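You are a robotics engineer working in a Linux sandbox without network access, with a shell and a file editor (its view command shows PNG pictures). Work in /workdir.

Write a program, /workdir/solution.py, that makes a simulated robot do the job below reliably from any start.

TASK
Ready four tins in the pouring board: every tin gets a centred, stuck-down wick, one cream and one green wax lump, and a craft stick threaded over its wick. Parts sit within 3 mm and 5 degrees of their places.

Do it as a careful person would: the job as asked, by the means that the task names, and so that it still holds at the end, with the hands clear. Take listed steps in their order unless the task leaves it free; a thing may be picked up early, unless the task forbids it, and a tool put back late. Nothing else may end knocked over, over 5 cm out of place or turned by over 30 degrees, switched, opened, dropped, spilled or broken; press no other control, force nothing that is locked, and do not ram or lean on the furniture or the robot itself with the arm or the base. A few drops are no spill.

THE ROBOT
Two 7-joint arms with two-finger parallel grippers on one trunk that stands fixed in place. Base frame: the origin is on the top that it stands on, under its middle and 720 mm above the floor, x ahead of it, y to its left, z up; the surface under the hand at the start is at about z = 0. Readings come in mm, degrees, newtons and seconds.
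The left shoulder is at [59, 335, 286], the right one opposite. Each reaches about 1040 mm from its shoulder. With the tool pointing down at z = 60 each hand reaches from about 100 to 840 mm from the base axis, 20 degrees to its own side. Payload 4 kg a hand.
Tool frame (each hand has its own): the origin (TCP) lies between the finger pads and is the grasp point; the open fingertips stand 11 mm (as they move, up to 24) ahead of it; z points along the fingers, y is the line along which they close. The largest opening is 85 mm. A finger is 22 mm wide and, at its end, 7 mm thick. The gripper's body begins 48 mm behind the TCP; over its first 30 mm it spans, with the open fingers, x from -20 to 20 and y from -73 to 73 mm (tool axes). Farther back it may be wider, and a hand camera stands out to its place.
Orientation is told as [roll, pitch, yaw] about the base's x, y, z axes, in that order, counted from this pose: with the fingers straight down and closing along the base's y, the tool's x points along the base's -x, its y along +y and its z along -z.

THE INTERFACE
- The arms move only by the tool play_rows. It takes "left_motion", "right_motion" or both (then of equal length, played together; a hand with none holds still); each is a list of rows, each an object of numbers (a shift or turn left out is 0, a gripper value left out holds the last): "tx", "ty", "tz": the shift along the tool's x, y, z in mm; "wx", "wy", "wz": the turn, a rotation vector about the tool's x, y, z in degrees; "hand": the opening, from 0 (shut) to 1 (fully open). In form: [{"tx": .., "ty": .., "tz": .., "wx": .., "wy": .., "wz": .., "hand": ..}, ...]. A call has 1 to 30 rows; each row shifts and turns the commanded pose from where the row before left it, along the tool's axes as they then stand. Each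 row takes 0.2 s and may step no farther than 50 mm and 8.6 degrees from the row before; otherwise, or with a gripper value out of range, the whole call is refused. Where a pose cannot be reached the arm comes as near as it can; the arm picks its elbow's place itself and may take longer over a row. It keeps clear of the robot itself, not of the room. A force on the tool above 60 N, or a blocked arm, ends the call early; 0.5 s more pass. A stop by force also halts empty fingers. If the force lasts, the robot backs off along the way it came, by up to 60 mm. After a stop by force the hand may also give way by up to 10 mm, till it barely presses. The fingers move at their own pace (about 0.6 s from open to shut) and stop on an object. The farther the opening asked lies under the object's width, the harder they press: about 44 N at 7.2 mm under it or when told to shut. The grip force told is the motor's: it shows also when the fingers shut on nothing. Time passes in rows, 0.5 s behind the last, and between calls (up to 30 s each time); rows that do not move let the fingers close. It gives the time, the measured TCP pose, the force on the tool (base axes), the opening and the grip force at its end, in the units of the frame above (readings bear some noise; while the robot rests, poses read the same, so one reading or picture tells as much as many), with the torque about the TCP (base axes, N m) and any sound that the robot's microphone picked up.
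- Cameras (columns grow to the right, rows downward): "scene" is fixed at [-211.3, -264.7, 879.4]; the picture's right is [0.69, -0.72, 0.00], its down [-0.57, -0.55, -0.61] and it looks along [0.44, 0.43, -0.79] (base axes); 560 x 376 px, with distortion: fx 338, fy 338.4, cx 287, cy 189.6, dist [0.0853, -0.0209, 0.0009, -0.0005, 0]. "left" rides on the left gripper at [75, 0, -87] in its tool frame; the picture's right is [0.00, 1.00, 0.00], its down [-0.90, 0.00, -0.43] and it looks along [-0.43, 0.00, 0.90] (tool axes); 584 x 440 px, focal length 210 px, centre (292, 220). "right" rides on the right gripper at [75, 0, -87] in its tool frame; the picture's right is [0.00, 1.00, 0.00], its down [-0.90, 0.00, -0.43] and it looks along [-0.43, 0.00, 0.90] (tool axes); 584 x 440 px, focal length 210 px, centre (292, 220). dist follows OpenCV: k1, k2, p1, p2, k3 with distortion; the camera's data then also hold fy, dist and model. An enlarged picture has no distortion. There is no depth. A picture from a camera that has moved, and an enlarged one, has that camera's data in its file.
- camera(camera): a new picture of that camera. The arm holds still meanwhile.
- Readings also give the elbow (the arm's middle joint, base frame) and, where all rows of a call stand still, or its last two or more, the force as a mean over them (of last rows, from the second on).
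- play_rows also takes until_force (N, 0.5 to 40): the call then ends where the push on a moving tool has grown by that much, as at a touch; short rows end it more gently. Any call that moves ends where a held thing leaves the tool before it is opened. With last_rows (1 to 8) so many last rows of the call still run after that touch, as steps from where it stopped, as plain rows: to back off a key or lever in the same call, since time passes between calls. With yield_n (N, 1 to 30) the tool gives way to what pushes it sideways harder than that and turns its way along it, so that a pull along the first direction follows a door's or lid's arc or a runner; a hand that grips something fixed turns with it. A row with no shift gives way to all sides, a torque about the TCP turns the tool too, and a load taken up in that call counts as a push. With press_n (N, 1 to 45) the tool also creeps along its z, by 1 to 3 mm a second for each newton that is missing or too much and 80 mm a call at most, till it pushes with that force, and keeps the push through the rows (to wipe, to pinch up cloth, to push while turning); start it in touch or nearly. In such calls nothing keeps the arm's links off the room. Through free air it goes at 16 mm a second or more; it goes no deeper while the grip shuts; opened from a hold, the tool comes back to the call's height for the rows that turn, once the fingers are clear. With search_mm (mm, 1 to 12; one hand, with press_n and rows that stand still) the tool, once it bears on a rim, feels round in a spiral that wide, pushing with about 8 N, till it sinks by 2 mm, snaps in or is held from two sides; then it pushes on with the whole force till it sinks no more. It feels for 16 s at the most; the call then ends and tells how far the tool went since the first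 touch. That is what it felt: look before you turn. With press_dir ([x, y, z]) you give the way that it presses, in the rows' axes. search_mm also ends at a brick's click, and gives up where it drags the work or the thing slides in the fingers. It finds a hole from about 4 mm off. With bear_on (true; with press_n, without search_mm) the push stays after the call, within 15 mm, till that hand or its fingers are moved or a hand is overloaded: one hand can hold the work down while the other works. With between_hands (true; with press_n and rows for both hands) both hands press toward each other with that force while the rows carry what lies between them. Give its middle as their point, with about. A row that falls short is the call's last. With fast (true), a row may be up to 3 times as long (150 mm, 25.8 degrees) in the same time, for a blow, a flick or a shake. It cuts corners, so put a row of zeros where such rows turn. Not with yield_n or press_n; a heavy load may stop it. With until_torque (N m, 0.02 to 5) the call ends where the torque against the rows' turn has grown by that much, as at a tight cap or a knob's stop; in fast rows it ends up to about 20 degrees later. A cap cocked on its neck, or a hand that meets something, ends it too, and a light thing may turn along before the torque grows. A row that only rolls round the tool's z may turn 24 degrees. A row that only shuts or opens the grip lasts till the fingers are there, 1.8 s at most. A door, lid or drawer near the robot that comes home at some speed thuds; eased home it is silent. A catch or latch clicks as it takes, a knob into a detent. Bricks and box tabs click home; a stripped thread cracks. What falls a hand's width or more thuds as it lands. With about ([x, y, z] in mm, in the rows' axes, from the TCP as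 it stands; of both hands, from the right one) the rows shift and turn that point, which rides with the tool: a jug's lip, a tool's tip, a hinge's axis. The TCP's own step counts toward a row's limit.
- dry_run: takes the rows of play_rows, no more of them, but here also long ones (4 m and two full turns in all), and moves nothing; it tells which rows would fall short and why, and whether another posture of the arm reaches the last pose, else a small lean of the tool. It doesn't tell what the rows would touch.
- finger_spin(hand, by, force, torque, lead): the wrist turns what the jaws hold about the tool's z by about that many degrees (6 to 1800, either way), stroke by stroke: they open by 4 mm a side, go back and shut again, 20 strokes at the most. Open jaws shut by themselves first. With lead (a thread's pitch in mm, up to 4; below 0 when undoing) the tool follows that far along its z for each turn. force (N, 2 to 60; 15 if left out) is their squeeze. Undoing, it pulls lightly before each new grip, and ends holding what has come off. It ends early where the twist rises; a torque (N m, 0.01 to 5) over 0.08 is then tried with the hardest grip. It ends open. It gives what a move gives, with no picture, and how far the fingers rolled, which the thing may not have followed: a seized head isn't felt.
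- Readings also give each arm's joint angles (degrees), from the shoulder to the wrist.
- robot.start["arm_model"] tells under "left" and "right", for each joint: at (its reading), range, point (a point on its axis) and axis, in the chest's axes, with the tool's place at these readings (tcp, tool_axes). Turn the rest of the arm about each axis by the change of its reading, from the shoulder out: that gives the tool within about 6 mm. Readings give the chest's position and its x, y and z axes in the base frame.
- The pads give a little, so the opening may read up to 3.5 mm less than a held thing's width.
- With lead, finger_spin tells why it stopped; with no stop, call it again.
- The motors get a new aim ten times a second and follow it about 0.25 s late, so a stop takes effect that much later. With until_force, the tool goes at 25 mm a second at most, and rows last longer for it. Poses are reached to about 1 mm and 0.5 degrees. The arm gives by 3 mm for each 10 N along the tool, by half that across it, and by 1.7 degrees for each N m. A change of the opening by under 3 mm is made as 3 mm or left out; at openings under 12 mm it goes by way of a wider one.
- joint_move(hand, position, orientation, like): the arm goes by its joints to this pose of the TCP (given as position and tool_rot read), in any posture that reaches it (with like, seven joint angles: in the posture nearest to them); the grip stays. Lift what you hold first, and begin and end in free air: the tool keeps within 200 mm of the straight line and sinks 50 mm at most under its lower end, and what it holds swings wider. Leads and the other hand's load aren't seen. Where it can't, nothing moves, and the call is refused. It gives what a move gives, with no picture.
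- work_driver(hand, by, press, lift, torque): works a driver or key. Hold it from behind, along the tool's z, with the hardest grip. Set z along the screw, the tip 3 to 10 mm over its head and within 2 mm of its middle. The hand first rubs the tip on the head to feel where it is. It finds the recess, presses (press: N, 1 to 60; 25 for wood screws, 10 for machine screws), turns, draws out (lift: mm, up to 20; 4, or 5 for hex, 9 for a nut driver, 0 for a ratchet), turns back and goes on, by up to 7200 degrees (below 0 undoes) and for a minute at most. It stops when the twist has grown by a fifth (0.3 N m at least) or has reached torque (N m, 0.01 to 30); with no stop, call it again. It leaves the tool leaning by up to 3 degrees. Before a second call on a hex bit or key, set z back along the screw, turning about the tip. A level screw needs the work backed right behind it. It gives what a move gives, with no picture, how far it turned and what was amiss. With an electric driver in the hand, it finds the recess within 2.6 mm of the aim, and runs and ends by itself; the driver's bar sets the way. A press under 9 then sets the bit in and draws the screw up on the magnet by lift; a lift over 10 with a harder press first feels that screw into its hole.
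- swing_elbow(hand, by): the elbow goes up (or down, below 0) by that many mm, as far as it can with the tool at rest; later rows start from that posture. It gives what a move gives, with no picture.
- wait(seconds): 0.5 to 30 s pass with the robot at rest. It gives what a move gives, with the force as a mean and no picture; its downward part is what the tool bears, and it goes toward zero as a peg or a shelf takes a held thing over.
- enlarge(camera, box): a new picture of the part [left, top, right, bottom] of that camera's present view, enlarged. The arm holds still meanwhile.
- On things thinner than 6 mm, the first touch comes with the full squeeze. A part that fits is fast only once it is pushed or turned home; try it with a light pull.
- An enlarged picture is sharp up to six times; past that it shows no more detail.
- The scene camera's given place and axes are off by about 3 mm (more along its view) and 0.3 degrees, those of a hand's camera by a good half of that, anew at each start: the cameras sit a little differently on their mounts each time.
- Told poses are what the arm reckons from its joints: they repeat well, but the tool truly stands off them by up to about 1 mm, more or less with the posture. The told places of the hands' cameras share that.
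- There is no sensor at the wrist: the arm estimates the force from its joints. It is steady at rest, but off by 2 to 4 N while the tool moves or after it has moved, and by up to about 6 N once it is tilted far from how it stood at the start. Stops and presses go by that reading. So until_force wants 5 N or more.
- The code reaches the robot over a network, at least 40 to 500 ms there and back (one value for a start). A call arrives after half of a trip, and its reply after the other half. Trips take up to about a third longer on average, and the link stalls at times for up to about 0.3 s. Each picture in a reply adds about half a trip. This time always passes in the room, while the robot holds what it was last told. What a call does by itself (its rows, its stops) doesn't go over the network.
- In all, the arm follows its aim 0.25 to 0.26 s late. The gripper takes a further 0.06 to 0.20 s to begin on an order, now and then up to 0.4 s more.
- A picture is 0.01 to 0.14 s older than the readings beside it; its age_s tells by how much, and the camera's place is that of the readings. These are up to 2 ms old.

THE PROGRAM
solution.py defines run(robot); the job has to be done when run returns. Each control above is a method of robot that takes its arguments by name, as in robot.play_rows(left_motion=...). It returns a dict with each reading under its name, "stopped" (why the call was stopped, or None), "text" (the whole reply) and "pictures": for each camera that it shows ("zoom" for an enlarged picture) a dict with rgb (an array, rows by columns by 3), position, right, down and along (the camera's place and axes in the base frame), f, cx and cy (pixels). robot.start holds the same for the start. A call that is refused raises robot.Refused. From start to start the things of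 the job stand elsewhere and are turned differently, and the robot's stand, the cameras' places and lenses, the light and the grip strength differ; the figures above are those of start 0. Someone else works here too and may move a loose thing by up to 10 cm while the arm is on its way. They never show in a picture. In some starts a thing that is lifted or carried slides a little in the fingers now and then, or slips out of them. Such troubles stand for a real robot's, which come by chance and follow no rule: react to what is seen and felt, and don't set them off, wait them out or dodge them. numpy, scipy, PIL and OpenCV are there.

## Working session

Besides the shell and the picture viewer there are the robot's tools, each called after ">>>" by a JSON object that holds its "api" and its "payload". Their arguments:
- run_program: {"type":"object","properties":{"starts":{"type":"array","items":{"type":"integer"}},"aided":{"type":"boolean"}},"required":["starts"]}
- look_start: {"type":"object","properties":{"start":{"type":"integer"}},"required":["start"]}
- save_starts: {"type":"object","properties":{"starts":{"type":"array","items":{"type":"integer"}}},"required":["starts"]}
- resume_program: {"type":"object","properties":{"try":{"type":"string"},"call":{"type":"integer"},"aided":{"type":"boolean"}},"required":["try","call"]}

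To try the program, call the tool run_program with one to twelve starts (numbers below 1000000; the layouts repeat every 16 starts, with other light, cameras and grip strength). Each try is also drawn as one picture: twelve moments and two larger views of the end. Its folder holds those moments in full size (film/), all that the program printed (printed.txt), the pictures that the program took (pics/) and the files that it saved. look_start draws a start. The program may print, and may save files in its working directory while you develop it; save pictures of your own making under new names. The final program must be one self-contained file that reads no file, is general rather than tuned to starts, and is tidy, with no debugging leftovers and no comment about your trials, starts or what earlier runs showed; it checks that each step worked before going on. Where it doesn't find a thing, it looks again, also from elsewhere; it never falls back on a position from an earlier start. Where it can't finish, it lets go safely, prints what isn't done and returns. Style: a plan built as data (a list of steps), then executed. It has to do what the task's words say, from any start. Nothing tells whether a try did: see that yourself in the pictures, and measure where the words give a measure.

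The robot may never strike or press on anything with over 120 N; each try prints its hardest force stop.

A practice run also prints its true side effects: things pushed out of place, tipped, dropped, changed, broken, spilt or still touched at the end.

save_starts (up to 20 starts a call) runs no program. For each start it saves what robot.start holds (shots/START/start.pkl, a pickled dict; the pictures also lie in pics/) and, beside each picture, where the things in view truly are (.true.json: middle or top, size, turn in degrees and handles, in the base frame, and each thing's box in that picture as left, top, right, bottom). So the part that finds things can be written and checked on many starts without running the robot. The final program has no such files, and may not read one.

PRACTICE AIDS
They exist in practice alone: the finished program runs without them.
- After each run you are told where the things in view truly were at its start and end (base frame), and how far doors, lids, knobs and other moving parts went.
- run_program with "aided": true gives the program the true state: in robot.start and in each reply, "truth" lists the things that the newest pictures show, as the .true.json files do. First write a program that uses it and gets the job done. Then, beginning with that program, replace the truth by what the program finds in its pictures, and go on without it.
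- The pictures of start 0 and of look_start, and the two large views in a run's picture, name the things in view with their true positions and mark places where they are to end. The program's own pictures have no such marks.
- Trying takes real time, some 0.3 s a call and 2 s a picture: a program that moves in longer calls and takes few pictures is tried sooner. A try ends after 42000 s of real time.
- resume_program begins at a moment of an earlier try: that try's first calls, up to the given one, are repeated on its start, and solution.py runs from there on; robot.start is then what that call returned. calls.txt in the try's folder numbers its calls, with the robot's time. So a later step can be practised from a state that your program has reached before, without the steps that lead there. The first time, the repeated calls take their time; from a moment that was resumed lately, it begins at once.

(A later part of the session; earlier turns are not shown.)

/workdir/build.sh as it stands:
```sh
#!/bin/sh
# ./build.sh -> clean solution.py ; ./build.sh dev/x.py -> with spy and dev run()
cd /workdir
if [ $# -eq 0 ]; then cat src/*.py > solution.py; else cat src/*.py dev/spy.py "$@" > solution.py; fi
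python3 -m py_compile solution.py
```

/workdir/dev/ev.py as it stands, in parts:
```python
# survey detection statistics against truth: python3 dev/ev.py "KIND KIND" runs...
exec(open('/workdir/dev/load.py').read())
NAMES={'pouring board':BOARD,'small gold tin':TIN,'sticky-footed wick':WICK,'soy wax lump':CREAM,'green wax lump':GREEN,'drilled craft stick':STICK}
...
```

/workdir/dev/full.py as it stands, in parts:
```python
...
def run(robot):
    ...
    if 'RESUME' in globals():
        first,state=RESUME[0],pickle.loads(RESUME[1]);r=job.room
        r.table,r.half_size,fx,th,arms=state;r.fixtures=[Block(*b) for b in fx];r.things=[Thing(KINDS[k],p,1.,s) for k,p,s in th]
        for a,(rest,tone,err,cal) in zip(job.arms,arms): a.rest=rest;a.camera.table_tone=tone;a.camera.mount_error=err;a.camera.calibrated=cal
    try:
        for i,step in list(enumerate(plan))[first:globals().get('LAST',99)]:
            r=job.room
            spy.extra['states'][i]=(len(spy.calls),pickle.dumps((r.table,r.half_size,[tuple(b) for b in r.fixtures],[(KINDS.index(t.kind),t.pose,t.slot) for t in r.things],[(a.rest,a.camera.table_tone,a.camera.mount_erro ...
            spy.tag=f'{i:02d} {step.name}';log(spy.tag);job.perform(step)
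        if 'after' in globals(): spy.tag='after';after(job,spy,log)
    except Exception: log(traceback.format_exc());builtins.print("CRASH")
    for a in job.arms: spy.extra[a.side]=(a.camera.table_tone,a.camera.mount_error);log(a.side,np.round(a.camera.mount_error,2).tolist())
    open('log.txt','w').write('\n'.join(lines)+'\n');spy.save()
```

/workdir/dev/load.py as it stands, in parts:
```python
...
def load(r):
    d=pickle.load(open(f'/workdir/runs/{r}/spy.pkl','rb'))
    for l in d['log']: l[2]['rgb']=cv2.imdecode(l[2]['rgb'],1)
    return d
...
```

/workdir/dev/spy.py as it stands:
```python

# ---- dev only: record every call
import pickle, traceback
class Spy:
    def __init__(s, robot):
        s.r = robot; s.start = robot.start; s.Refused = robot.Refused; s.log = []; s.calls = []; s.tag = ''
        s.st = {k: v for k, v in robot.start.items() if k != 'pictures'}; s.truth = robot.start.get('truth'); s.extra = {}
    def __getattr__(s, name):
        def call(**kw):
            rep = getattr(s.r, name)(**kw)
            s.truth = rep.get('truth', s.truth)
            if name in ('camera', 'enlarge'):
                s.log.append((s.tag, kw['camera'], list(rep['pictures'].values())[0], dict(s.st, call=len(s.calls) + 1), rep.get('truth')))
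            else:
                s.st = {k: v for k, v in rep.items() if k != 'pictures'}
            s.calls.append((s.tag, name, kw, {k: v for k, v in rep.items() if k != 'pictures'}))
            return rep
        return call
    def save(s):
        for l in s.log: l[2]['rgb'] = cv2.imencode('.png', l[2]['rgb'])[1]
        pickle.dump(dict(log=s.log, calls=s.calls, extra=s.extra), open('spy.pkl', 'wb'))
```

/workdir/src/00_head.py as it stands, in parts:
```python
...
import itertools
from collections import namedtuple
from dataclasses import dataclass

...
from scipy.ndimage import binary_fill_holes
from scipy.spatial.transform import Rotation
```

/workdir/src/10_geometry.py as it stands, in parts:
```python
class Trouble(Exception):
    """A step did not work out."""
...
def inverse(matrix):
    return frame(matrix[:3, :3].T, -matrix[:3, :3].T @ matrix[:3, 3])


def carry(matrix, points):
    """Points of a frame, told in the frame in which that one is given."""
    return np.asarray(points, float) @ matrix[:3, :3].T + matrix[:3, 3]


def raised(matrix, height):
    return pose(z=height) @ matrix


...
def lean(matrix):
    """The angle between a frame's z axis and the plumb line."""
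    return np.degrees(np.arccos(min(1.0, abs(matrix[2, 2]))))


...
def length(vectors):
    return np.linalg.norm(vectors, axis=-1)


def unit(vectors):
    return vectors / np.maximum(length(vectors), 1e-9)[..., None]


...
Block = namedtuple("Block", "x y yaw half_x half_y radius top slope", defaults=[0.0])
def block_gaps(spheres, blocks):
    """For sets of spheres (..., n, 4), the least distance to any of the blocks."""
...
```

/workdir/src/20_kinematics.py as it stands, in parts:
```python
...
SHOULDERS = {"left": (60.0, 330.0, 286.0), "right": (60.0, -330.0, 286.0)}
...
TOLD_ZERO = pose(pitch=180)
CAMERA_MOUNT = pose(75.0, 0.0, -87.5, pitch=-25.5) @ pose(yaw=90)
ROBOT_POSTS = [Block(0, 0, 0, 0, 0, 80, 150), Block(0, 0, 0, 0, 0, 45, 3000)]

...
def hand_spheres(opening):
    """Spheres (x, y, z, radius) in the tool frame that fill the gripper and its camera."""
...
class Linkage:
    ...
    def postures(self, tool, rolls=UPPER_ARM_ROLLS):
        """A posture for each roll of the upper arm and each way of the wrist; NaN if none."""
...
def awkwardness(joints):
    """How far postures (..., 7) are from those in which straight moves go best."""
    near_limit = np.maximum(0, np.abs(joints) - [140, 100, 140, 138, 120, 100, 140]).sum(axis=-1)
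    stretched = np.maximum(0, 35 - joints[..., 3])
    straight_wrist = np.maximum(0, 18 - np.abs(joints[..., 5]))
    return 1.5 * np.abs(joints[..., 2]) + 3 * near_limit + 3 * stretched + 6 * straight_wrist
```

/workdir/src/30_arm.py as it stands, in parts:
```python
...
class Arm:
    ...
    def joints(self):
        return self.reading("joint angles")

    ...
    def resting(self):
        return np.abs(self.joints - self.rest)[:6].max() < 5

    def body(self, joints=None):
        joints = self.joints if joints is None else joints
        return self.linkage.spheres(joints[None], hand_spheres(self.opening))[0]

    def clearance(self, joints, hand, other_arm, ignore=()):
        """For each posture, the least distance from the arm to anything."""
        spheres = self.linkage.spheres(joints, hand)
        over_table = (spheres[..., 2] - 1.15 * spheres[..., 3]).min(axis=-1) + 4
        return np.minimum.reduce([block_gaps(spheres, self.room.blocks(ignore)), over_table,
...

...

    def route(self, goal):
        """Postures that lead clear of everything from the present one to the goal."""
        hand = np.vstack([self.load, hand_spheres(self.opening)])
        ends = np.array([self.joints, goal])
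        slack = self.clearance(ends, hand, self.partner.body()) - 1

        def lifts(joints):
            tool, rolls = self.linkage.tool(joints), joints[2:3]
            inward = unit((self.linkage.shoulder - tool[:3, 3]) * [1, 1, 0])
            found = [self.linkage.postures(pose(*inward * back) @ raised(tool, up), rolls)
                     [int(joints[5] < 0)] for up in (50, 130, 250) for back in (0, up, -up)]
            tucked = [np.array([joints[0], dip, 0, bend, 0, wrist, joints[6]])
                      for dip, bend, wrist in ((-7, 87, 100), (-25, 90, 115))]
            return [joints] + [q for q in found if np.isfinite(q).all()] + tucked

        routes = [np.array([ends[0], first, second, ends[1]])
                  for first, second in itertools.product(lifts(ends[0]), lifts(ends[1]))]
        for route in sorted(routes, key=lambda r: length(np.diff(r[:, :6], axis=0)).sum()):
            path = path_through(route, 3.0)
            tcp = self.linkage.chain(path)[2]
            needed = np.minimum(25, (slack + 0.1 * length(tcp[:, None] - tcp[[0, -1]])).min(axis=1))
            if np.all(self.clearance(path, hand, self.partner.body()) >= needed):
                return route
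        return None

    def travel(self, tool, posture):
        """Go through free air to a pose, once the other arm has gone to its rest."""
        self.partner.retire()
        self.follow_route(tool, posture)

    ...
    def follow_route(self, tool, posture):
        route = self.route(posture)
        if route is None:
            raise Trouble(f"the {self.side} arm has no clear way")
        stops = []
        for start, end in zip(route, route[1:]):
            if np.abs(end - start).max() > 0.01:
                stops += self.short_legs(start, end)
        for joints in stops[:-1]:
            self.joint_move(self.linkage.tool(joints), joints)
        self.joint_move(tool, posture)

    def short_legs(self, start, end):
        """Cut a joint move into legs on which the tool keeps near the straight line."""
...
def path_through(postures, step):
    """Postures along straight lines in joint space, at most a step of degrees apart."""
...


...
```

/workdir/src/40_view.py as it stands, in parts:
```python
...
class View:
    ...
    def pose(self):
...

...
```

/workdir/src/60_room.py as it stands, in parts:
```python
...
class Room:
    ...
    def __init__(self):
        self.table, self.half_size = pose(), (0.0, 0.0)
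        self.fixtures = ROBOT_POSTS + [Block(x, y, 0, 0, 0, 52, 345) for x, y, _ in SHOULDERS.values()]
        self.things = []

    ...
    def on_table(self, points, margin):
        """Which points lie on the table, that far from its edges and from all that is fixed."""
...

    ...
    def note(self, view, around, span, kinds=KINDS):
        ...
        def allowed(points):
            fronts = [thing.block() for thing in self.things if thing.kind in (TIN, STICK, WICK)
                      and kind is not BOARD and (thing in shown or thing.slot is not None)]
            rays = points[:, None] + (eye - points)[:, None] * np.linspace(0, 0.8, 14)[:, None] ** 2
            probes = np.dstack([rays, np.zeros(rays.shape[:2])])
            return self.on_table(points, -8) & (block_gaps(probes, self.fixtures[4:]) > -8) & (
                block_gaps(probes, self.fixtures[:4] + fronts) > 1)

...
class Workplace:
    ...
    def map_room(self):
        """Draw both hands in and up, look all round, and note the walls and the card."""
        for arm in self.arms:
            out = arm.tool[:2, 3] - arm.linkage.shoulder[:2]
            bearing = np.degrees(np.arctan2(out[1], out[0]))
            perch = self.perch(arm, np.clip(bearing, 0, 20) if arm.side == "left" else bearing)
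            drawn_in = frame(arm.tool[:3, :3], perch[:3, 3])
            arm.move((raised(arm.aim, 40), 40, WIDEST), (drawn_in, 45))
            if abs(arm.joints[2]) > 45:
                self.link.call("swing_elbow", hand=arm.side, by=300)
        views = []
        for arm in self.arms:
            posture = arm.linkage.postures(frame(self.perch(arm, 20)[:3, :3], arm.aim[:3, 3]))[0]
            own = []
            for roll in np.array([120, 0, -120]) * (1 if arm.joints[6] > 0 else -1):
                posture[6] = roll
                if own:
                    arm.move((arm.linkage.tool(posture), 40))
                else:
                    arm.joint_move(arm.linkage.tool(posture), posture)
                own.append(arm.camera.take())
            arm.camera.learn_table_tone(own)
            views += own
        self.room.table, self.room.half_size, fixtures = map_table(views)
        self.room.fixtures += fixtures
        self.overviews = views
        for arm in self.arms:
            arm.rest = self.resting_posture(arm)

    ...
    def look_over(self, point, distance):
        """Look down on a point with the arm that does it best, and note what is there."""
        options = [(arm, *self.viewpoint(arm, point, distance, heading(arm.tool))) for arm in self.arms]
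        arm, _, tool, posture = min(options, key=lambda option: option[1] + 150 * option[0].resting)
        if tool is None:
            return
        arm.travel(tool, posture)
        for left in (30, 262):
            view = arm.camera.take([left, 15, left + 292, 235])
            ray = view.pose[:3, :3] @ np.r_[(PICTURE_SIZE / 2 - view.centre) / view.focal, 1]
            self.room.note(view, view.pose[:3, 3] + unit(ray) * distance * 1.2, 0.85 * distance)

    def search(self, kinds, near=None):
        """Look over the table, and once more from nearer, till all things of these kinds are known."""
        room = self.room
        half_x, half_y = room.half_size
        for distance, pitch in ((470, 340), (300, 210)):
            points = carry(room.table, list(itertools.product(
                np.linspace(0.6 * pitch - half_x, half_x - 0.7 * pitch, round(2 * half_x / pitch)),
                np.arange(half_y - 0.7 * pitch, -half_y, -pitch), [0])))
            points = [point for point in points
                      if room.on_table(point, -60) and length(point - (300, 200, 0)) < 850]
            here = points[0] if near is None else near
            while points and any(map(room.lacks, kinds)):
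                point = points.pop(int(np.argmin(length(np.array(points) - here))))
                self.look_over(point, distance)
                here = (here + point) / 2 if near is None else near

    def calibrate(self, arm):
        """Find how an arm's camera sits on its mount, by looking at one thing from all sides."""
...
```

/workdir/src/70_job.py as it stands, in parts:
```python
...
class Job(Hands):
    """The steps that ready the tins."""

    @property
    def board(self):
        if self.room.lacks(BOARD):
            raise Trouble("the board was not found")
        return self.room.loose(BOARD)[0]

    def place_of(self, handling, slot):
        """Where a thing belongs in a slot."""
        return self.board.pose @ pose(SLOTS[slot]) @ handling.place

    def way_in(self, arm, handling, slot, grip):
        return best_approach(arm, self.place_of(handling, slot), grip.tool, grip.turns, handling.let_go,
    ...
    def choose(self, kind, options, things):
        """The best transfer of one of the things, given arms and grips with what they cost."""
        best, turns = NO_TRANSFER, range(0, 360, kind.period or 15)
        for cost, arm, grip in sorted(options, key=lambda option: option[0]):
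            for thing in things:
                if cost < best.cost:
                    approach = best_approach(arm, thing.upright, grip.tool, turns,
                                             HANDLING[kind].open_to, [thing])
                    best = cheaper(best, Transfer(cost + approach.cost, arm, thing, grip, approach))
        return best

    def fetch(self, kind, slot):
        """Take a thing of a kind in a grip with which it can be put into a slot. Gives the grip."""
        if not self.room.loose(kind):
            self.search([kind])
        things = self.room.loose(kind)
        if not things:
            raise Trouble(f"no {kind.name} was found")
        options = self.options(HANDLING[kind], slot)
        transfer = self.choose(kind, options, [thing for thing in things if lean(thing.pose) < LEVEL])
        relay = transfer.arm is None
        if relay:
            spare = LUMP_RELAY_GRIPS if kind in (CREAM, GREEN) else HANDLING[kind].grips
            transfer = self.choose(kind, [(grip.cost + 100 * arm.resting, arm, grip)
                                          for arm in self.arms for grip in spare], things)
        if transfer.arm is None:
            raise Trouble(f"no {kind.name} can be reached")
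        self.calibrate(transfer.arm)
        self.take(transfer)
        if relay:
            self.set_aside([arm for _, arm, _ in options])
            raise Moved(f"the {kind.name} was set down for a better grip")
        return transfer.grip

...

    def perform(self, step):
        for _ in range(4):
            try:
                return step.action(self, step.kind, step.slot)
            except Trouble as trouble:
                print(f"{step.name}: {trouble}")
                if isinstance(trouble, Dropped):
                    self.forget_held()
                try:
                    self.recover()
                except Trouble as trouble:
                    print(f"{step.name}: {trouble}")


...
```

```bash
cd /workdir && cat > dev/sub.py <<'E'
def sub(f,a,b,n=1):
    f=f if '/' in f else [g for g in __import__('glob').glob(f'/workdir/src/{f}*')][0]
    s=open(f).read();assert a in s,(f,a);open(f,'w').write(s.replace(a,b,n))
def cut(f,a,b,new):
    f=f if '/' in f else [g for g in __import__('glob').glob(f'/workdir/src/{f}*')][0]
    s=open(f).read();i=s.index(a);k=s.index(b,i+1) if b else len(s);open(f,'w').write(s[:i]+new+s[k:])
E
python3 - <<'E'
exec(open('dev/sub.py').read())
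cut('30','    def route(','    def travel(','''    def stations(self, joints):
        """Postures by which the arm may leave or reach this one: lifted, or tucked in."""
        tool, rolls = self.linkage.tool(joints), joints[2:3]
        inward = unit((self.linkage.shoulder - tool[:3, 3]) * [1, 1, 0])
        lifted = [self.linkage.postures(pose(*inward * back) @ raised(tool, up), rolls)
                  [int(joints[5] < 0)] for up in (50, 130, 250) for back in (0, up, -up)]
        tucked = [np.array([swing, dip, 0, bend, 0, wrist, roll])
                  for swing in (joints[0], joints[0] / 2, joints[0] / 4 - 45)
                  for dip, bend, wrist in ((-7, 87, 100), (-25, 90, 115)) for roll in (joints[6], 0)]
        return [posture for posture in lifted if np.isfinite(posture).all()] + tucked

    def route(self, goal):
        """Postures that lead clear of everything from the present one to the goal."""
        hand, other_arm = np.vstack([self.load, hand_spheres(self.opening)]), self.partner.body()
        ends = np.array([self.joints, goal])
        slack = self.clearance(ends, hand, other_arm) - 1

        def clear(postures):
            from_ends = length(self.linkage.chain(postures)[2][:, None] - self.linkage.chain(ends)[2])
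            needed = np.minimum(25, (slack + 0.1 * from_ends).min(axis=1))
            return self.clearance(postures, hand, other_arm) >= needed

        stations = np.array(self.stations(ends[0]) + self.stations(ends[1]))
        nodes = np.vstack([ends, stations[clear(stations)]])
        costs = 10 + length((nodes[:, None] - nodes) * [1, 1, 1, 1, 1, 1, 0.3])
        for _ in range(500):
            _, following = dijkstra(costs, indices=1, return_predecessors=True)
            if following[0] < 0:
                break
            chain = [0]
            while chain[-1] != 1:
                leg = [chain[-1], following[chain[-1]]]
                if not clear(path_through(nodes[leg], 3.0)).all():
                    costs[leg, leg[::-1]] = 0
                    break
                chain.append(leg[1])
            else:
                return nodes[chain]
        raise Trouble(f"the {self.side} arm has no clear way")

''')
sub('30','''        route = self.route(posture)
        if route is None:
            raise Trouble(f"the {self.side} arm has no clear way")
        stops = []
        for start, end in zip(route, route[1:]):
            if np.abs(end - start).max() > 0.01:
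                stops += self.short_legs(start, end)
''','''        route = self.route(posture)
        stops = [stop for leg in zip(route, route[1:]) for stop in self.short_legs(*leg)]
''')
sub('30','return np.abs(self.joints - self.rest)[:6].max() < 5','return length((self.tool - self.linkage.tool(self.rest))[:3, 3]) < 15')
sub('00','from scipy.spatial','from scipy.sparse.csgraph import dijkstra\nfrom scipy.spatial')
sub('00','import namedtuple','import Counter, namedtuple')
sub('20','''    return 1.5 * np.abs(joints[..., 2]) + 3 * near_limit + 3 * stretched + 6 * straight_wrist''',
'''    behind_post = np.maximum(0, joints[..., 0] - 85)
    return (1.5 * np.abs(joints[..., 2]) + 3 * (near_limit + stretched)
            + 6 * (straight_wrist + behind_post))''')
sub('20','ROBOT_POSTS = [Block(0, 0, 0, 0, 0, 80, 150), Block(0, 0, 0, 0, 0, 45, 3000)]','''ROBOT_POSTS = [Block(0, 0, 0, 0, 0, 80, 150), Block(0, 0, 0, 0, 0, 45, 3000),
               *(Block(x, y, 0, 0, 0, 68, 330) for x, y, _ in SHOULDERS.values())]''')
sub('60','ROBOT_POSTS + [Block(x, y, 0, 0, 0, 52, 345) for x, y, _ in SHOULDERS.values()]','ROBOT_POSTS')
sub('60','self.room.fixtures += fixtures','self.room.fixtures = ROBOT_POSTS + fixtures')
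sub('60','''            return self.on_table(points, -8) & (block_gaps(probes, self.fixtures[4:]) > -8) & (
                block_gaps(probes, self.fixtures[:4] + fronts) > 1)''','''            in_the_open = self.on_table(points, -15) & (block_gaps(probes, self.fixtures) > -15)
            return in_the_open & (block_gaps(probes, fronts) > 1) if fronts else in_the_open''')
sub('60','''        if tool is None:
            return
        arm.travel(tool, posture)
''','''        if tool is None:
            raise Trouble("no camera can be brought over that place")
        arm.travel(tool, posture)
''')
sub('60','''                self.look_over(point, distance)
''','''                with suppress(Trouble):
                    self.look_over(point, distance)
''')
sub('00','from dataclasses','from contextlib import suppress\nfrom dataclasses')
sub('70','''            for thing in things:
                if cost < best.cost:
''','''            for thing in things:
                cost = grip_cost + 150 * self.tried[thing, arm, id(grip)]
                if cost < best.cost:
''')
sub('70','for cost, arm, grip in sorted(options, key=lambda option: option[0]):','for grip_cost, arm, grip in sorted(options, key=lambda option: option[0]):')
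sub('70','''        self.calibrate(transfer.arm)
''','''        self.tried[transfer.thing, transfer.arm, id(transfer.grip)] += 1
        self.calibrate(transfer.arm)
''')
sub('70','''    """The steps that ready the tins."""
''','''    """The steps that ready the tins."""

    def __init__(self, robot):
        super().__init__(robot)
        self.tried = Counter()
''')
sub('70','''    def perform(self, step):
''','''    def perform(self, step):
        self.tried.clear()
''')
sub('dev/full.py','job.perform(step)\n',"job.perform(step)\n            if sum('!!' in l for l in lines)>14: break\n")
E
./build.sh dev/full.py
```

```text
(no output)
```

>>> {"api": "run_program", "payload": {"starts": [68,64,65,67], "aided": true}}

```text
start 68: the program ran to its end; ended at 1211 s after 674 calls; force stops 0; side effects: none; picture: runs/026_start68/film.png
truly, at the start (base frame, mm): pouring board middle [268.0, 118.0, 9.0], turned 30.0 degrees; small gold tin middle [127.0, 478.0, 20.0], turned 42.0 degrees; sticky-footed wick middle [240.0, -114.0, 37.0], turned 5.0 degrees; soy wax lump middle [501.0, 192.0, 9.0], turned 107.0 degrees; green wax lump middle [303.0, 642.0, 9.0], turned -104.0 degrees; drilled craft stick middle [469.0, -144.0, 15.0], turned -119.0 degrees; small gold tin middle [461.0, 376.0, 20.0], turned 91.0 degrees; sticky-footed wick middle [244.0, -159.0, 37.0], turned 5.0 degrees; green wax lump middle [458.0, 446.0, 9.0], turned -68.0 degrees; drilled craft stick middle [445.0, -186.0, 15.0], turned -119.0 degrees; small gold tin middle [271.0, 369.0, 20.0], turned 113.0 degrees; sticky-footed wick middle [247.0, -205.0, 37.0], turned 5.0 degrees; soy wax lump middle [376.0, 551.0, 15.0], turned -92.0 degrees; green wax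 lump middle [450.0, 311.0, 9.0], turned 58.0 degrees; drilled craft stick middle [422.0, -228.0, 15.0], turned -119.0 degrees; small gold tin middle [427.0, 622.0, 20.0], turned -131.0 degrees
truly, at the end (base frame, mm): pouring board middle [266.0, 119.0, 9.0], turned 30.0 degrees; small gold tin middle [298.0, 138.0, 34.0], turned 64.0 degrees; soy wax lump middle [152.0, 53.0, 20.0], turned 31.0 degrees; green wax lump middle [341.0, -61.0, 9.0], turned 105.0 degrees; drilled craft stick middle [469.0, -144.0, 15.0], turned -119.0 degrees; small gold tin middle [364.0, 175.0, 28.0], turned 86.0 degrees; sticky-footed wick middle [167.0, 61.0, 45.0], turned -38.0 degrees; green wax lump middle [161.0, -92.0, 9.0], turned 180.0 degrees; drilled craft stick middle [445.0, -186.0, 15.0], turned -119.0 degrees; small gold tin middle [233.0, 100.0, 28.0], turned 147.0 degrees; sticky-footed wick middle [233.0, 99.0, 45.0], turned 18.0 degrees; soy wax lump middle [219.0, 92.0, 20.0], turned 31.0 degrees; green wax lump middle [250.0, -31.0, 9.0], turned 15.0 degrees; drilled craft stick middle [422.0, -228.0, 15.0], turned -119.0 degrees; small gold tin middle [167.0, 62.0, 28.0], turned 95.0 degrees; sticky-footed wick middle [341.0, 29.0, 34.0], turned 69.0 degrees

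start 64: the program ran to its end; ended at 569 s after 313 calls; force stops 0; side effects: none; picture: runs/026_start64/film.png
truly, at the start (base frame, mm): pouring board middle [521.0, 112.0, 9.0], turned -15.0 degrees; small gold tin middle [133.0, 421.0, 20.0], turned -128.0 degrees; sticky-footed wick middle [101.0, -23.0, 37.0], turned 15.0 degrees; soy wax lump middle [375.0, 516.0, 15.0], turned -88.0 degrees; green wax lump middle [336.0, 650.0, 9.0], turned 132.0 degrees; drilled craft stick middle [431.0, -57.0, 15.0], turned -60.0 degrees; small gold tin middle [166.0, 244.0, 20.0], turned 22.0 degrees; sticky-footed wick middle [113.0, -68.0, 37.0], turned 15.0 degrees; soy wax lump middle [434.0, 355.0, 9.0], turned -87.0 degrees; drilled craft stick middle [455.0, -99.0, 15.0], turned -60.0 degrees; small gold tin middle [287.0, 152.0, 20.0], turned -23.0 degrees; sticky-footed wick middle [125.0, -112.0, 37.0], turned 15.0 degrees; soy wax lump middle [479.0, 350.0, 9.0], turned -80.0 degrees; drilled craft stick middle [479.0, -140.0, 15.0], turned -60.0 degrees; small gold tin middle [328.0, 254.0, 20.0], turned -51.0 degrees; sticky-footed wick middle [136.0, -157.0, 37.0], turned 15.0 degrees
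truly, at the end (base frame, mm): pouring board middle [520.0, 112.0, 9.0], turned -15.0 degrees; small gold tin middle [484.0, 122.0, 29.0], turned -159.0 degrees; sticky-footed wick middle [101.0, -23.0, 37.0], turned 15.0 degrees; green wax lump middle [336.0, 650.0, 9.0], turned 132.0 degrees; drilled craft stick middle [431.0, -57.0, 15.0], turned -60.0 degrees; small gold tin middle [557.0, 102.0, 28.0], turned -68.0 degrees; sticky-footed wick middle [113.0, -68.0, 37.0], turned 15.0 degrees; drilled craft stick middle [455.0, -99.0, 15.0], turned -60.0 degrees; small gold tin middle [287.0, 152.0, 20.0], turned -23.0 degrees; sticky-footed wick middle [125.0, -112.0, 37.0], turned 15.0 degrees; green wax lump middle [126.0, 499.0, 9.0], turned -131.0 degrees; drilled craft stick middle [479.0, -140.0, 15.0], turned -60.0 degrees; small gold tin middle [629.0, 82.0, 34.0], turned -154.0 degrees; sticky-footed wick middle [136.0, -157.0, 37.0], turned 15.0 degrees; green wax lump middle [244.0, 562.0, 11.0], turned -114.0 degrees; drilled craft stick middle [503.0, -182.0, 15.0], turned -60.0 degrees

start 65: the program ran to its end; ended at 312 s after 189 calls; force stops 0; side effects: none; picture: runs/026_start65/film.png
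truly, at the start (base frame, mm): pouring board middle [393.0, 220.0, 9.0], turned -30.0 degrees; small gold tin middle [798.0, 402.0, 20.0], turned -14.0 degrees; sticky-footed wick middle [205.0, 207.0, 37.0], turned -72.0 degrees; soy wax lump middle [424.0, 455.0, 9.0], turned -88.0 degrees; green wax lump middle [600.0, 423.0, 9.0], turned -163.0 degrees; drilled craft stick middle [324.0, 69.0, 15.0], turned -129.0 degrees; small gold tin middle [612.0, 534.0, 20.0], turned -9.0 degrees; sticky-footed wick middle [162.0, 193.0, 37.0], turned -72.0 degrees; soy wax lump middle [587.0, 687.0, 9.0], turned -123.0 degrees; green wax lump middle [713.0, 527.0, 15.0], turned 174.0 degrees; drilled craft stick middle [294.0, 32.0, 15.0], turned -129.0 degrees; small gold tin middle [616.0, 307.0, 20.0], turned -87.0 degrees; sticky-footed wick middle [118.0, 179.0, 37.0], turned -72.0 degrees; soy wax lump middle [493.0, 536.0, 9.0], turned -170.0 degrees; green wax lump middle [767.0, 513.0, 15.0], turned -26.0 degrees; drilled craft stick middle [263.0, -5.0, 15.0], turned -129.0 degrees
truly, at the end (base frame, mm): pouring board middle [393.0, 220.0, 9.0], turned -30.0 degrees; small gold tin middle [426.0, 202.0, 28.0], turned -74.0 degrees; sticky-footed wick middle [205.0, 207.0, 37.0], turned -72.0 degrees; soy wax lump middle [424.0, 455.0, 9.0], turned -88.0 degrees; green wax lump middle [600.0, 423.0, 9.0], turned -163.0 degrees; drilled craft stick middle [324.0, 69.0, 15.0], turned -129.0 degrees; small gold tin middle [612.0, 534.0, 20.0], turned -9.0 degrees; sticky-footed wick middle [162.0, 193.0, 37.0], turned -72.0 degrees; soy wax lump middle [587.0, 687.0, 9.0], turned -123.0 degrees; green wax lump middle [713.0, 527.0, 15.0], turned 174.0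 degrees; drilled craft stick middle [294.0, 32.0, 15.0], turned -129.0 degrees; small gold tin middle [493.0, 163.0, 28.0], turned -131.0 degrees; sticky-footed wick middle [118.0, 179.0, 37.0], turned -72.0 degrees; soy wax lump middle [493.0, 536.0, 9.0], turned -170.0 degrees; green wax lump middle [767.0, 513.0, 15.0], turned -26.0 degrees; drilled craft stick middle [263.0, -5.0, 15.0], turned -129.0 degrees

start 67: the program ran to its end; ended at 879 s after 565 calls; force stops 0; side effects: none; picture: runs/026_start67/film.png
truly, at the start (base frame, mm): pouring board middle [254.0, 109.0, 9.0], turned 174.0 degrees; small gold tin middle [30.0, 541.0, 20.0], turned -79.0 degrees; sticky-footed wick middle [139.0, 0.0, 37.0], turned 14.0 degrees; soy wax lump middle [466.0, 509.0, 9.0], turned 116.0 degrees; green wax lump middle [434.0, 345.0, 9.0], turned -66.0 degrees; drilled craft stick middle [372.0, -20.0, 15.0], turned -115.0 degrees; small gold tin middle [371.0, 277.0, 20.0], turned -82.0 degrees; sticky-footed wick middle [151.0, -45.0, 37.0], turned 14.0 degrees; soy wax lump middle [211.0, 571.0, 15.0], turned -31.0 degrees; green wax lump middle [286.0, 296.0, 9.0], turned -4.0 degrees; drilled craft stick middle [352.0, -63.0, 15.0], turned -115.0 degrees; small gold tin middle [376.0, 419.0, 20.0], turned -18.0 degrees; sticky-footed wick middle [162.0, -89.0, 37.0], turned 14.0 degrees; soy wax lump middle [474.0, 277.0, 9.0], turned -70.0 degrees; drilled craft stick middle [332.0, -107.0, 15.0], turned -115.0 degrees; small gold tin middle [400.0, 712.0, 20.0], turned -26.0 degrees
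truly, at the end (base frame, mm): pouring board middle [254.0, 109.0, 9.0], turned 174.0 degrees; small gold tin middle [140.0, 121.0, 28.0], turned 169.0 degrees; sticky-footed wick middle [292.0, 105.0, 44.0], turned -39.0 degrees; soy wax lump middle [395.0, 210.0, 9.0], turned 60.0 degrees; green wax lump middle [434.0, 345.0, 9.0], turned -66.0 degrees; drilled craft stick middle [372.0, -20.0, 15.0], turned -115.0 degrees; small gold tin middle [369.0, 98.0, 31.0], turned -132.0 degrees; sticky-footed wick middle [388.0, 114.0, 43.0], turned 78.0 degrees; green wax lump middle [286.0, 296.0, 9.0], turned -4.0 degrees; drilled craft stick middle [352.0, -63.0, 15.0], turned -115.0 degrees; small gold tin middle [291.0, 105.0, 28.0], turned -130.0 degrees; sticky-footed wick middle [215.0, 114.0, 44.0], turned -28.0 degrees; soy wax lump middle [246.0, -1.0, 9.0], turned 30.0 degrees; drilled craft stick middle [332.0, -107.0, 15.0], turned -115.0 degrees; small gold tin middle [216.0, 113.0, 28.0], turned 102.0 degrees; sticky-footed wick middle [383.0, 110.0, 46.0], turned 17.0 degrees
```

```bash
cd /workdir && for s in 68 64 65 67; do echo == $s; grep -v "measure\|took\|let go\|^\[.*\] [0-9][0-9] \|board .*100 100" runs/026_start$s/log.txt | tr -s ' ' | cut -c1-110 | head -48; done
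```

```text
== 68
[32 82s] found [1, 4, 4, 5, 4, 4]
[54 131s] !! tin 1 into the board: it slipped out of the fingers
[71 158s] board [267.7 117.6 29.2] [72 77]
[73 160s] hold [-0.2 0.1 -0.1 0. -0. -0. ] 0.66
[80 172s] board [266.7 117.8 29.7] [66 51]
[84 182s] pressed -0.7 [-0.9 2.5 29.6]
[103 217s] board [267.3 118.1 30. ] [100 80]
[105 220s] hold [ 1.6 -0.1 5.4 0. 0.5 0. ] 0.48
[112 232s] board [268.5 118.3 29.4] [100 87]
[116 241s] pressed -0.5 [-1.8 2.6 27.7]
[134 282s] board [267.3 117.7 29.8] [100 80]
[136 285s] hold [-1. 0. -0.2 -0. 0. -0. ] 0.58
[161 330s] !! tin 3 pressed home: the board is not where it was seen
[182 370s] !! tin 3 pressed home: the board is not where it was seen
[203 410s] !! tin 3 pressed home: the board is not where it was seen
[224 450s] !! tin 3 pressed home: the board is not where it was seen
[229 463s] found [1, 4, 4, 6, 6, 4]
[243 488s] board [267.9 117.8 30.1] [63 79]
[245 490s] hold [ 0.1 0. 0.2 0. 0.1 -0. ] 0.65
[260 508s] !! tin 4 pressed home: the board is not where it was seen
[272 519s] !! tin 4 pressed home: the board is not where it was seen
[284 530s] !! tin 4 pressed home: the board is not where it was seen
[296 541s] !! tin 4 pressed home: the board is not where it was seen
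[312 567s] board [267.7 119.2 29.8] [100 93]
[314 570s] hold [ 0.4 0. 0.4 -0. 0.2 0. ] 0.91
[325 589s] board [267.6 118.9 29.8] [100 94]
[325 589s] inspected [-0.2 -0.7 0. 0. 0. 0. ] 1.0
[340 614s] board [267.4 119. 29.9] [100 87]
[342 616s] hold [ 0.3 -0.1 0.2 0. 0.3 0. ] 0.94
[349 631s] board [267.8 118.9 29.9] [100 87]
[349 631s] inspected [-0.4 -0.7 0. 0. 0. 0. ] 1.0
[382 691s] !! wick for tin 3: the board is not where it was seen
[391 715s] !! wick for tin 3: the wick is not where it was seen
[396 724s] !! wick for tin 3: the wick is not where it was seen
[401 735s] !! wick for tin 3: the wick is not where it was seen
[417 759s] board [268.4 118.8 29.9] [100 50]
[419 762s] hold [ 0.2 -0. 0.3 0. 0.1 -0. ] 0.89
[431 783s] board [267.6 119.3 29.4] [71 91]
[431 783s] inspected [-0.3 0.1 0. 0. 0. 0. ] 1.0
[447 809s] board [267.7 119.6 30. ] [100 91]
[449 814s] hold [ 1.2 0.4 -0.9 -0. 0.1 -0. ] 1.0
[459 830s] board [266.5 118.7 30.1] [100 92]
[459 830s] inspected [0.5 0.7 0. 0. 0. 0.7] 0.57
[475 863s] board [266.6 118. 30. ] [100 91]
[477 865s] hold [ 0. -0. -0. 0. 0.1 0. ] 0.93
[489 883s] board [266.5 118.2 30. ] [100 91]
[489 883s] inspected [-0. -0.5 0. 0. 0. -0.7] 0.78
[507 910s] board [265.4 118. 29.4] [53 60]
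== 64
[66 167s] found [1, 4, 4, 4, 4, 4]
[79 197s] !! tin 1 into the board: the tin is not where it was seen
[111 243s] !! tin 1 into the board: the board is not where it was seen
[120 262s] !! tin 1 into the board: the tin is not where it was seen
[146 296s] board [519.2 112.2 164.6] [51 80]
[148 298s] hold [-0.1 -0.2 -0.3 -0. 0. 0. ] 0.73
[162 313s] !! tin 1 pressed home: the board is not where it was seen
[174 321s] !! tin 1 pressed home: the board is not where it was seen
[186 330s] !! tin 1 pressed home: the board is not where it was seen
[198 338s] !! tin 1 pressed home: the board is not where it was seen
[215 372s] board [519.5 113. 164.2] [97 78]
[217 376s] hold [-0.4 -0.1 -0.1 0. -0.1 0. ] 0.58
[224 389s] board [518.1 112.7 164.5] [96 51]
[229 398s] pressed -0.7 [-5.2 2.8 20.2]
[233 405s] !! tin 3 into the board: the tin is not where it was seen
[249 438s] board [518.5 112. 164.4] [100 82]
[251 441s] hold [-0.8 0. -0.3 -0. -0.1 -0. ] 0.61
[259 455s] board [518.9 112.1 164.5] [97 54]
[263 463s] pressed 2.4 [-6.6 4. 27.8]
[264 465s] pressed -0.1 [-8. 5.2 33.4]
[269 474s] found [1, 4, 4, 4, 4, 4]
[272 483s] !! tin 4 into the board: the tin is not where it was seen
[280 500s] found [1, 4, 4, 4, 4, 4]
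[283 509s] !! tin 4 into the board: the tin is not where it was seen
[289 520s] found [1, 4, 4, 4, 4, 4]
[293 532s] !! tin 4 into the board: the tin is not where it was seen
[299 543s] found [1, 4, 4, 4, 4, 4]
[303 556s] !! tin 4 into the board: the tin is not where it was seen
[305 559s] !! tin 4 pressed home: no arm reaches that recess
[307 561s] !! tin 4 pressed home: no arm reaches that recess
[309 564s] !! tin 4 pressed home: no arm reaches that recess
[311 566s] !! tin 4 pressed home: no arm reaches that recess
[313 569s] left [0.81, 1.92, -2.24, 0.05, -0.05, 0.22]
[313 569s] right [0.0, 0.0, 0.0, 0.0, 0.0, 0.0]
== 65
[33 71s] found [1, 4, 4, 4, 4, 4]
[57 116s] board [393.5 218.7 150.3] [69 79]
[59 118s] hold [ 0.2 -0.3 0.2 -0. 0.1 -0. ] 0.66
[66 129s] board [393.4 219.5 150.4] [100 55]
[70 138s] pressed -0.4 [-6.4 3.6 25.5]
[74 144s] !! tin 2 into the board: the tin is not where it was seen
[79 151s] !! tin 2 into the board: the tin is not where it was seen
[95 174s] board [392.5 219.8 150.7] [98 81]
[97 176s] hold [ 0.1 -0.2 0. 0. -0.1 -0. ] 0.8
[104 187s] board [393.1 219.7 150.4] [100 50]
[108 195s] pressed -0.4 [-4.2 0.8 29. ]
[115 208s] found [1, 4, 4, 4, 4, 4]
[118 215s] !! tin 3 into the board: the tin is not where it was seen
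[123 221s] !! tin 3 into the board: the tin is not where it was seen
[131 231s] found [1, 4, 4, 4, 4, 4]
[134 238s] !! tin 3 into the board: the tin is not where it was seen
[139 244s] !! tin 3 into the board: the tin is not where it was seen
[141 247s] !! tin 3 pressed home: no arm reaches that recess
[143 249s] !! tin 3 pressed home: no arm reaches that recess
[145 251s] !! tin 3 pressed home: no arm reaches that recess
[147 254s] !! tin 3 pressed home: no arm reaches that recess
[155 263s] found [1, 4, 4, 4, 4, 4]
[158 270s] !! tin 4 into the board: the tin is not where it was seen
[163 276s] !! tin 4 into the board: the tin is not where it was seen
[171 288s] found [1, 4, 4, 4, 4, 4]
[174 294s] !! tin 4 into the board: the tin is not where it was seen
[179 301s] !! tin 4 into the board: the tin is not where it was seen
[181 304s] !! tin 4 pressed home: no arm reaches that recess
[183 306s] !! tin 4 pressed home: no arm reaches that recess
[185 308s] !! tin 4 pressed home: no arm reaches that recess
[187 310s] !! tin 4 pressed home: no arm reaches that recess
[189 312s] left [-0.4, -0.53, 0.43, 0.02, -0.11, -0.28]
[189 312s] right [0.0, 0.0, 0.0, 0.0, 0.0, 0.0]
== 67
[35 80s] found [1, 4, 4, 4, 4, 4]
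[62 125s] board [253.3 108.9 173.7] [67 78]
[64 127s] hold [-0. -0.1 0. 0. 0.1 0. ] 0.58
[87 164s] !! tin 1 pressed home: the board is not where it was seen
[99 178s] !! tin 1 pressed home: the board is not where it was seen
[111 185s] !! tin 1 pressed home: the board is not where it was seen
[123 193s] !! tin 1 pressed home: the board is not where it was seen
[144 220s] board [252.1 110. 173.7] [100 82]
[146 221s] hold [ 0.1 -0. 0.1 -0. 0.1 0. ] 0.69
[153 231s] board [251.1 110. 173.9] [100 56]
[158 240s] pressed -0.6 [-2.2 3.4 27.6]
[174 268s] board [252.1 109.6 173.7] [100 80]
[176 270s] hold [-0.1 0.1 -0.1 0. 0.1 0. ] 0.59
[184 281s] board [251.5 110. 173.8] [100 52]
[188 289s] pressed -0.4 [-1.8 1.8 31.4]
[210 328s] board [252.1 109.6 173.8] [75 78]
[212 335s] hold [ 0.3 -0.3 0.4 -0. -0.1 0. ] 0.63
[224 353s] board [253.5 109.7 173.8] [89 45]
[229 365s] pressed 0.8 [-1.4 1.3 38.9]
[247 387s] board [252.4 110.3 173.4] [79 57]
[249 388s] hold [ 0.1 -0. -0.1 -0. 0. -0. ] 0.87
[268 410s] !! wick for tin 1: the board is not where it was seen
[287 433s] board [252.9 110.3 173.2] [45 66]
[290 436s] hold [ 0.1 -0. 0.1 0. 0.1 -0. ] 0.9
[313 471s] !! wick for tin 1: the board is not where it was seen
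[350 524s] !! wick for tin 1: the board is not where it was seen
[386 592s] !! wick for tin 1: the board is not where it was seen
[406 623s] board [253.3 109.8 173.9] [100 92]
[408 625s] hold [ 0.2 0. 0. -0. 0.1 0. ] 0.88
[415 638s] board [253.2 109.8 173.8] [100 99]
[415 638s] inspected [-0.3 0.4 0. 0. 0. 0. ] 1.0
[430 657s] board [252.8 109.8 173.8] [100 79]
[432 659s] hold [ 0.4 -0.1 0.3 0. 0.2 0. ] 0.95
[443 676s] board [253.1 110.1 173.8] [100 70]
[443 676s] inspected [ 0.2 -0. 0. 0. 0. 0. ] 1.0
[443 676s] found [1, 4, 4, 4, 4, 5]
[443 676s] !! wick for tin 4: no wick was found
[445 678s] found [1, 4, 4, 4, 4, 5]
[445 678s] !! wick for tin 4: no wick was found
[447 680s] found [1, 4, 4, 4, 4, 5]
[447 680s] !! wick for tin 4: no wick was found
[449 682s] found [1, 4, 4, 4, 4, 5]
[449 682s] !! wick for tin 4: no wick was found
[481 731s] !! cream lump for tin 1: the board is not where it was seen
[518 798s] !! cream lump for tin 1: the board is not where it was seen
[527 818s] !! cream lump for tin 1: the cream lump is not where it was seen
[559 864s] !! cream lump for tin 1: the board is not where it was seen
[565 879s] left [-0.86, 1.5, -5.05, -0.01, 0.09, -0.03]
```

```bash
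cd /workdir && cat > dev/show.py <<'E'
# python3 dev/show.py scale run:call,call ...   (picture taken at or just before that call)
exec(open('/workdir/dev/load.py').read())
ims=[];sc=float(sys.argv[1])
for a in sys.argv[2:]:
    r,cs=a.split(':');d=pickle.load(open(glob.glob(f'/workdir/runs/{r.replace("_","_start")}/spy.pkl')[0],'rb'))
    for c in map(int,cs.split(',')):
        i=max(i for i,l in enumerate(d['log']) if l[3]['call']<=c);l=d['log'][i]
        im=cv2.resize(cv2.imdecode(l[2]['rgb'],1),None,fx=sc,fy=sc,interpolation=cv2.INTER_AREA)
        cv2.putText(im,f'{r} c{l[3]["call"]} i{i}',(4,14),0,.5,(255,0,0),1);ims.append(im)
save(ims,W=1800)
E
python3 dev/show.py .6 026_68:71,80,105,161,260,256 026_65:74,79,118,123 026_64:79,272,158,146 026_67:83
```

```text
(no output)
```

View /workdir/pics/m.png

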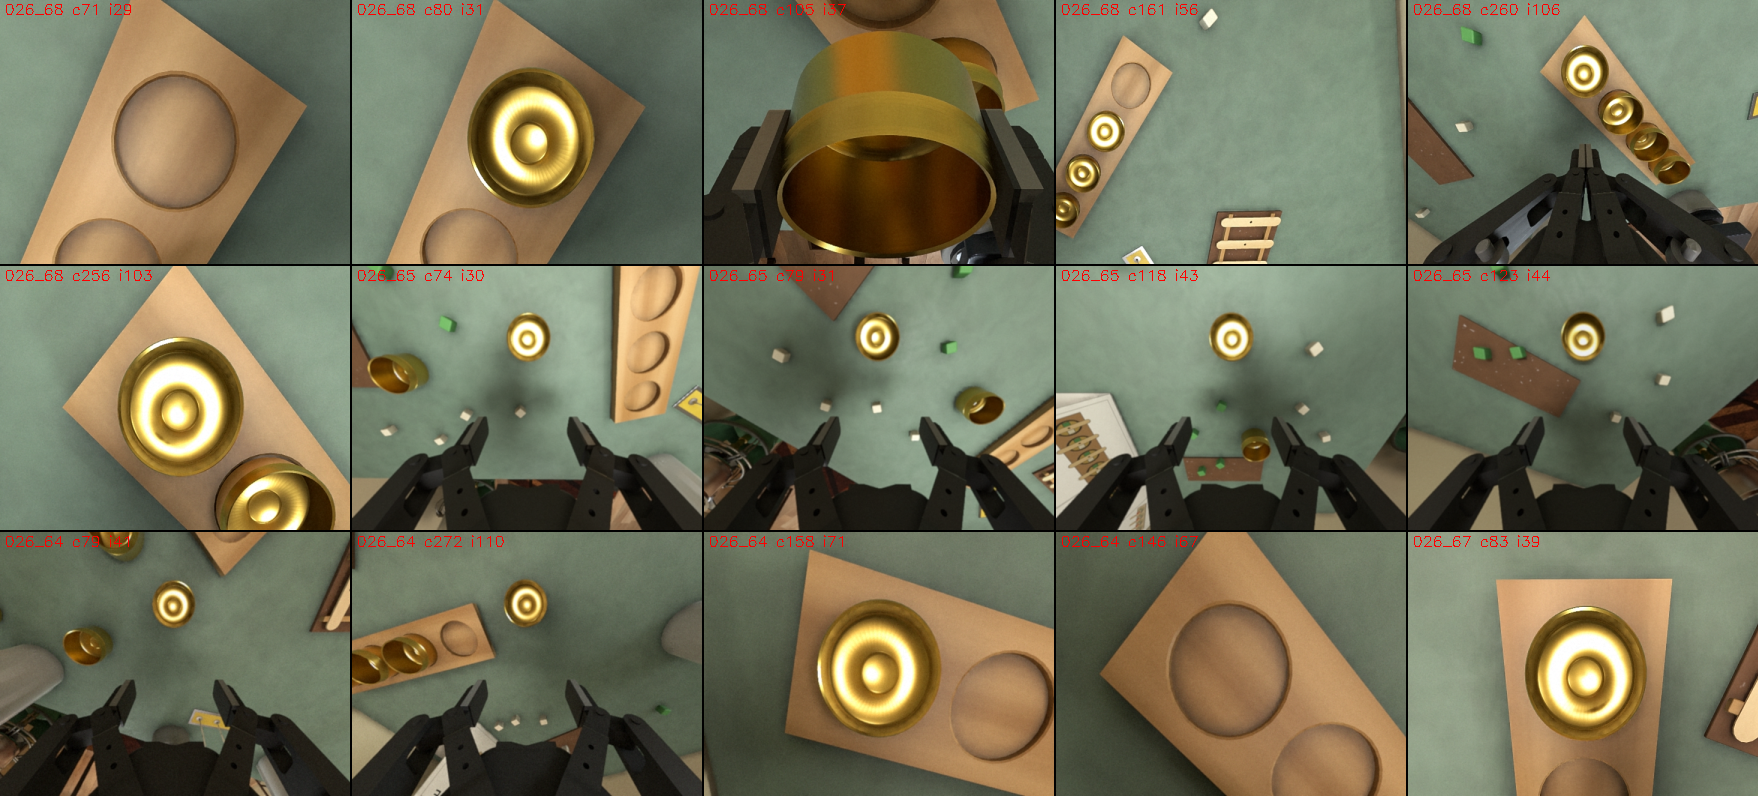

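```bash
cd /workdir && cat > dev/slides.py <<'E'
exec(open('/workdir/dev/load.py').read())
for r in sys.argv[1:]:
    d=pickle.load(open(f'/workdir/runs/{r}/spy.pkl','rb'));prev={}
    for n,c in enumerate(d['calls']):
        if c[3]['stopped'] and 'as much as was asked' not in c[3]['stopped']: print(r,n+1,c[0],c[1],c[3]['stopped'][:70],c[3]['left_position'],round(c[3]['time']))
    for t,c,p,st,tr in d['log']:
        if st[c+'_finger_force']<10 or st[c+'_opening']<1.5: prev.pop(c,0);continue
        ro,pi,y=st[c+'_tool_rot'];tool=pose(*st[c+'_position'],y,pi,ro)@TOLD_ZERO
        near=[(carry(inverse(tool),x['centre']),x) for x in tr or [] if length(carry(inverse(tool),x['centre'])-(0,0,25))<25]
        if near:
            P,x=near[0];rel=abs(x['tilt'])-lean(tool)
            if c in prev and (length(P-prev[c][0])>1.7 or abs(rel-prev[c][1])>2.5 and lean(tool)<1 and prev[c][2]<1): print(r,st['call'],t,'slide',(P-prev[c][0]).round(1),'tilt',x['tilt'],round(lean(tool)),round(st['time']))
            prev[c]=(P,rel,lean(tool))
E
python3 dev/slides.py 024_start68 025_start6{4,5,7,8} 026_start6{4,5,7,8}; python3 - <<'E'
import pickle
d=pickle.load(open('/workdir/runs/026_start68/spy.pkl','rb'))
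for n in (52,53,54,55): c=d['calls'][n-1];print(n,c[1],c[3].get('left_position'),c[3].get('left_opening'),c[3].get('left_finger_force'),c[3]['stopped'],[ (k,v) for k,v in c[3].items() if 'sound' in k or 'heard' in k])
print([(t['centre'],t['tilt']) for t in [l for l in d['log'] if l[3]['call']>54][0][4] if 'tin' in t['name']])
E
grep -n "measure" runs/026_start68/log.txt | head -5
```

```text
024_start68 74 02 tin 1 pressed home play_rows stopped in row 11 (left hand): the force on the tool passed its limit  [168.6, 61.2, 34.6] 154
024_start68 912 21 stick for tin 1 slide [ 0.9 -0.7 28.5] tilt 0 0 1438
026_start64 110 01 tin 1 into the board slide [-0.8  0.2 -2.3] tilt 0 0 243
026_start68 54 01 tin 1 into the board play_rows stopped in row 8 (left hand): the held thing left the tool; the comman [460.9, 375.9, 132.7] 131
026_start68 105 03 tin 2 into the board slide [ 0.4  0.6 -5.9] tilt 1 15 220
026_start68 134 05 tin 3 into the board slide [-1.9  1.   0.1] tilt 15 0 282
026_start68 447 13 cream lump for tin 1 slide [0.6 0.  3. ] tilt 2 0 809
026_start68 632 17 green lump for tin 1 slide [-0.3  0.7  4.6] tilt 2 0 1140
52 play_rows [461.3, 376.3, 37.1] 58.3 33.6 None []
53 enlarge None None None None []
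54 play_rows [460.9, 375.9, 132.7] 51.5 0.0 stopped in row 8 (left hand): the held thing left the tool; the commanded pose is now the measured one []
55 play_rows [461.0, 375.9, 132.6] 59.5 0.1 None []
[([127.0, 478.0, 20.0], 0), ([402.0, 358.0, 20.0], 0), ([271.0, 369.0, 20.0], 0), ([427.0, 622.0, 20.0], 0)]
4:[49 123s]   measure [460.9 376.3   0.    0.    0.    0. ] 0.72
6:[63 143s]   measure [426.6 622.2   0.    0.    0.    0. ] 0.72
15:[92 200s]   measure [270.8 369.4   0.    0.    0.    0. ] 0.79
24:[124 262s]   measure [126.3 477.6   0.    0.    0.    0. ] 0.7
36:[236 477s]   measure [402.4 358.8   0.    0.    0.    0. ] 0.74
```

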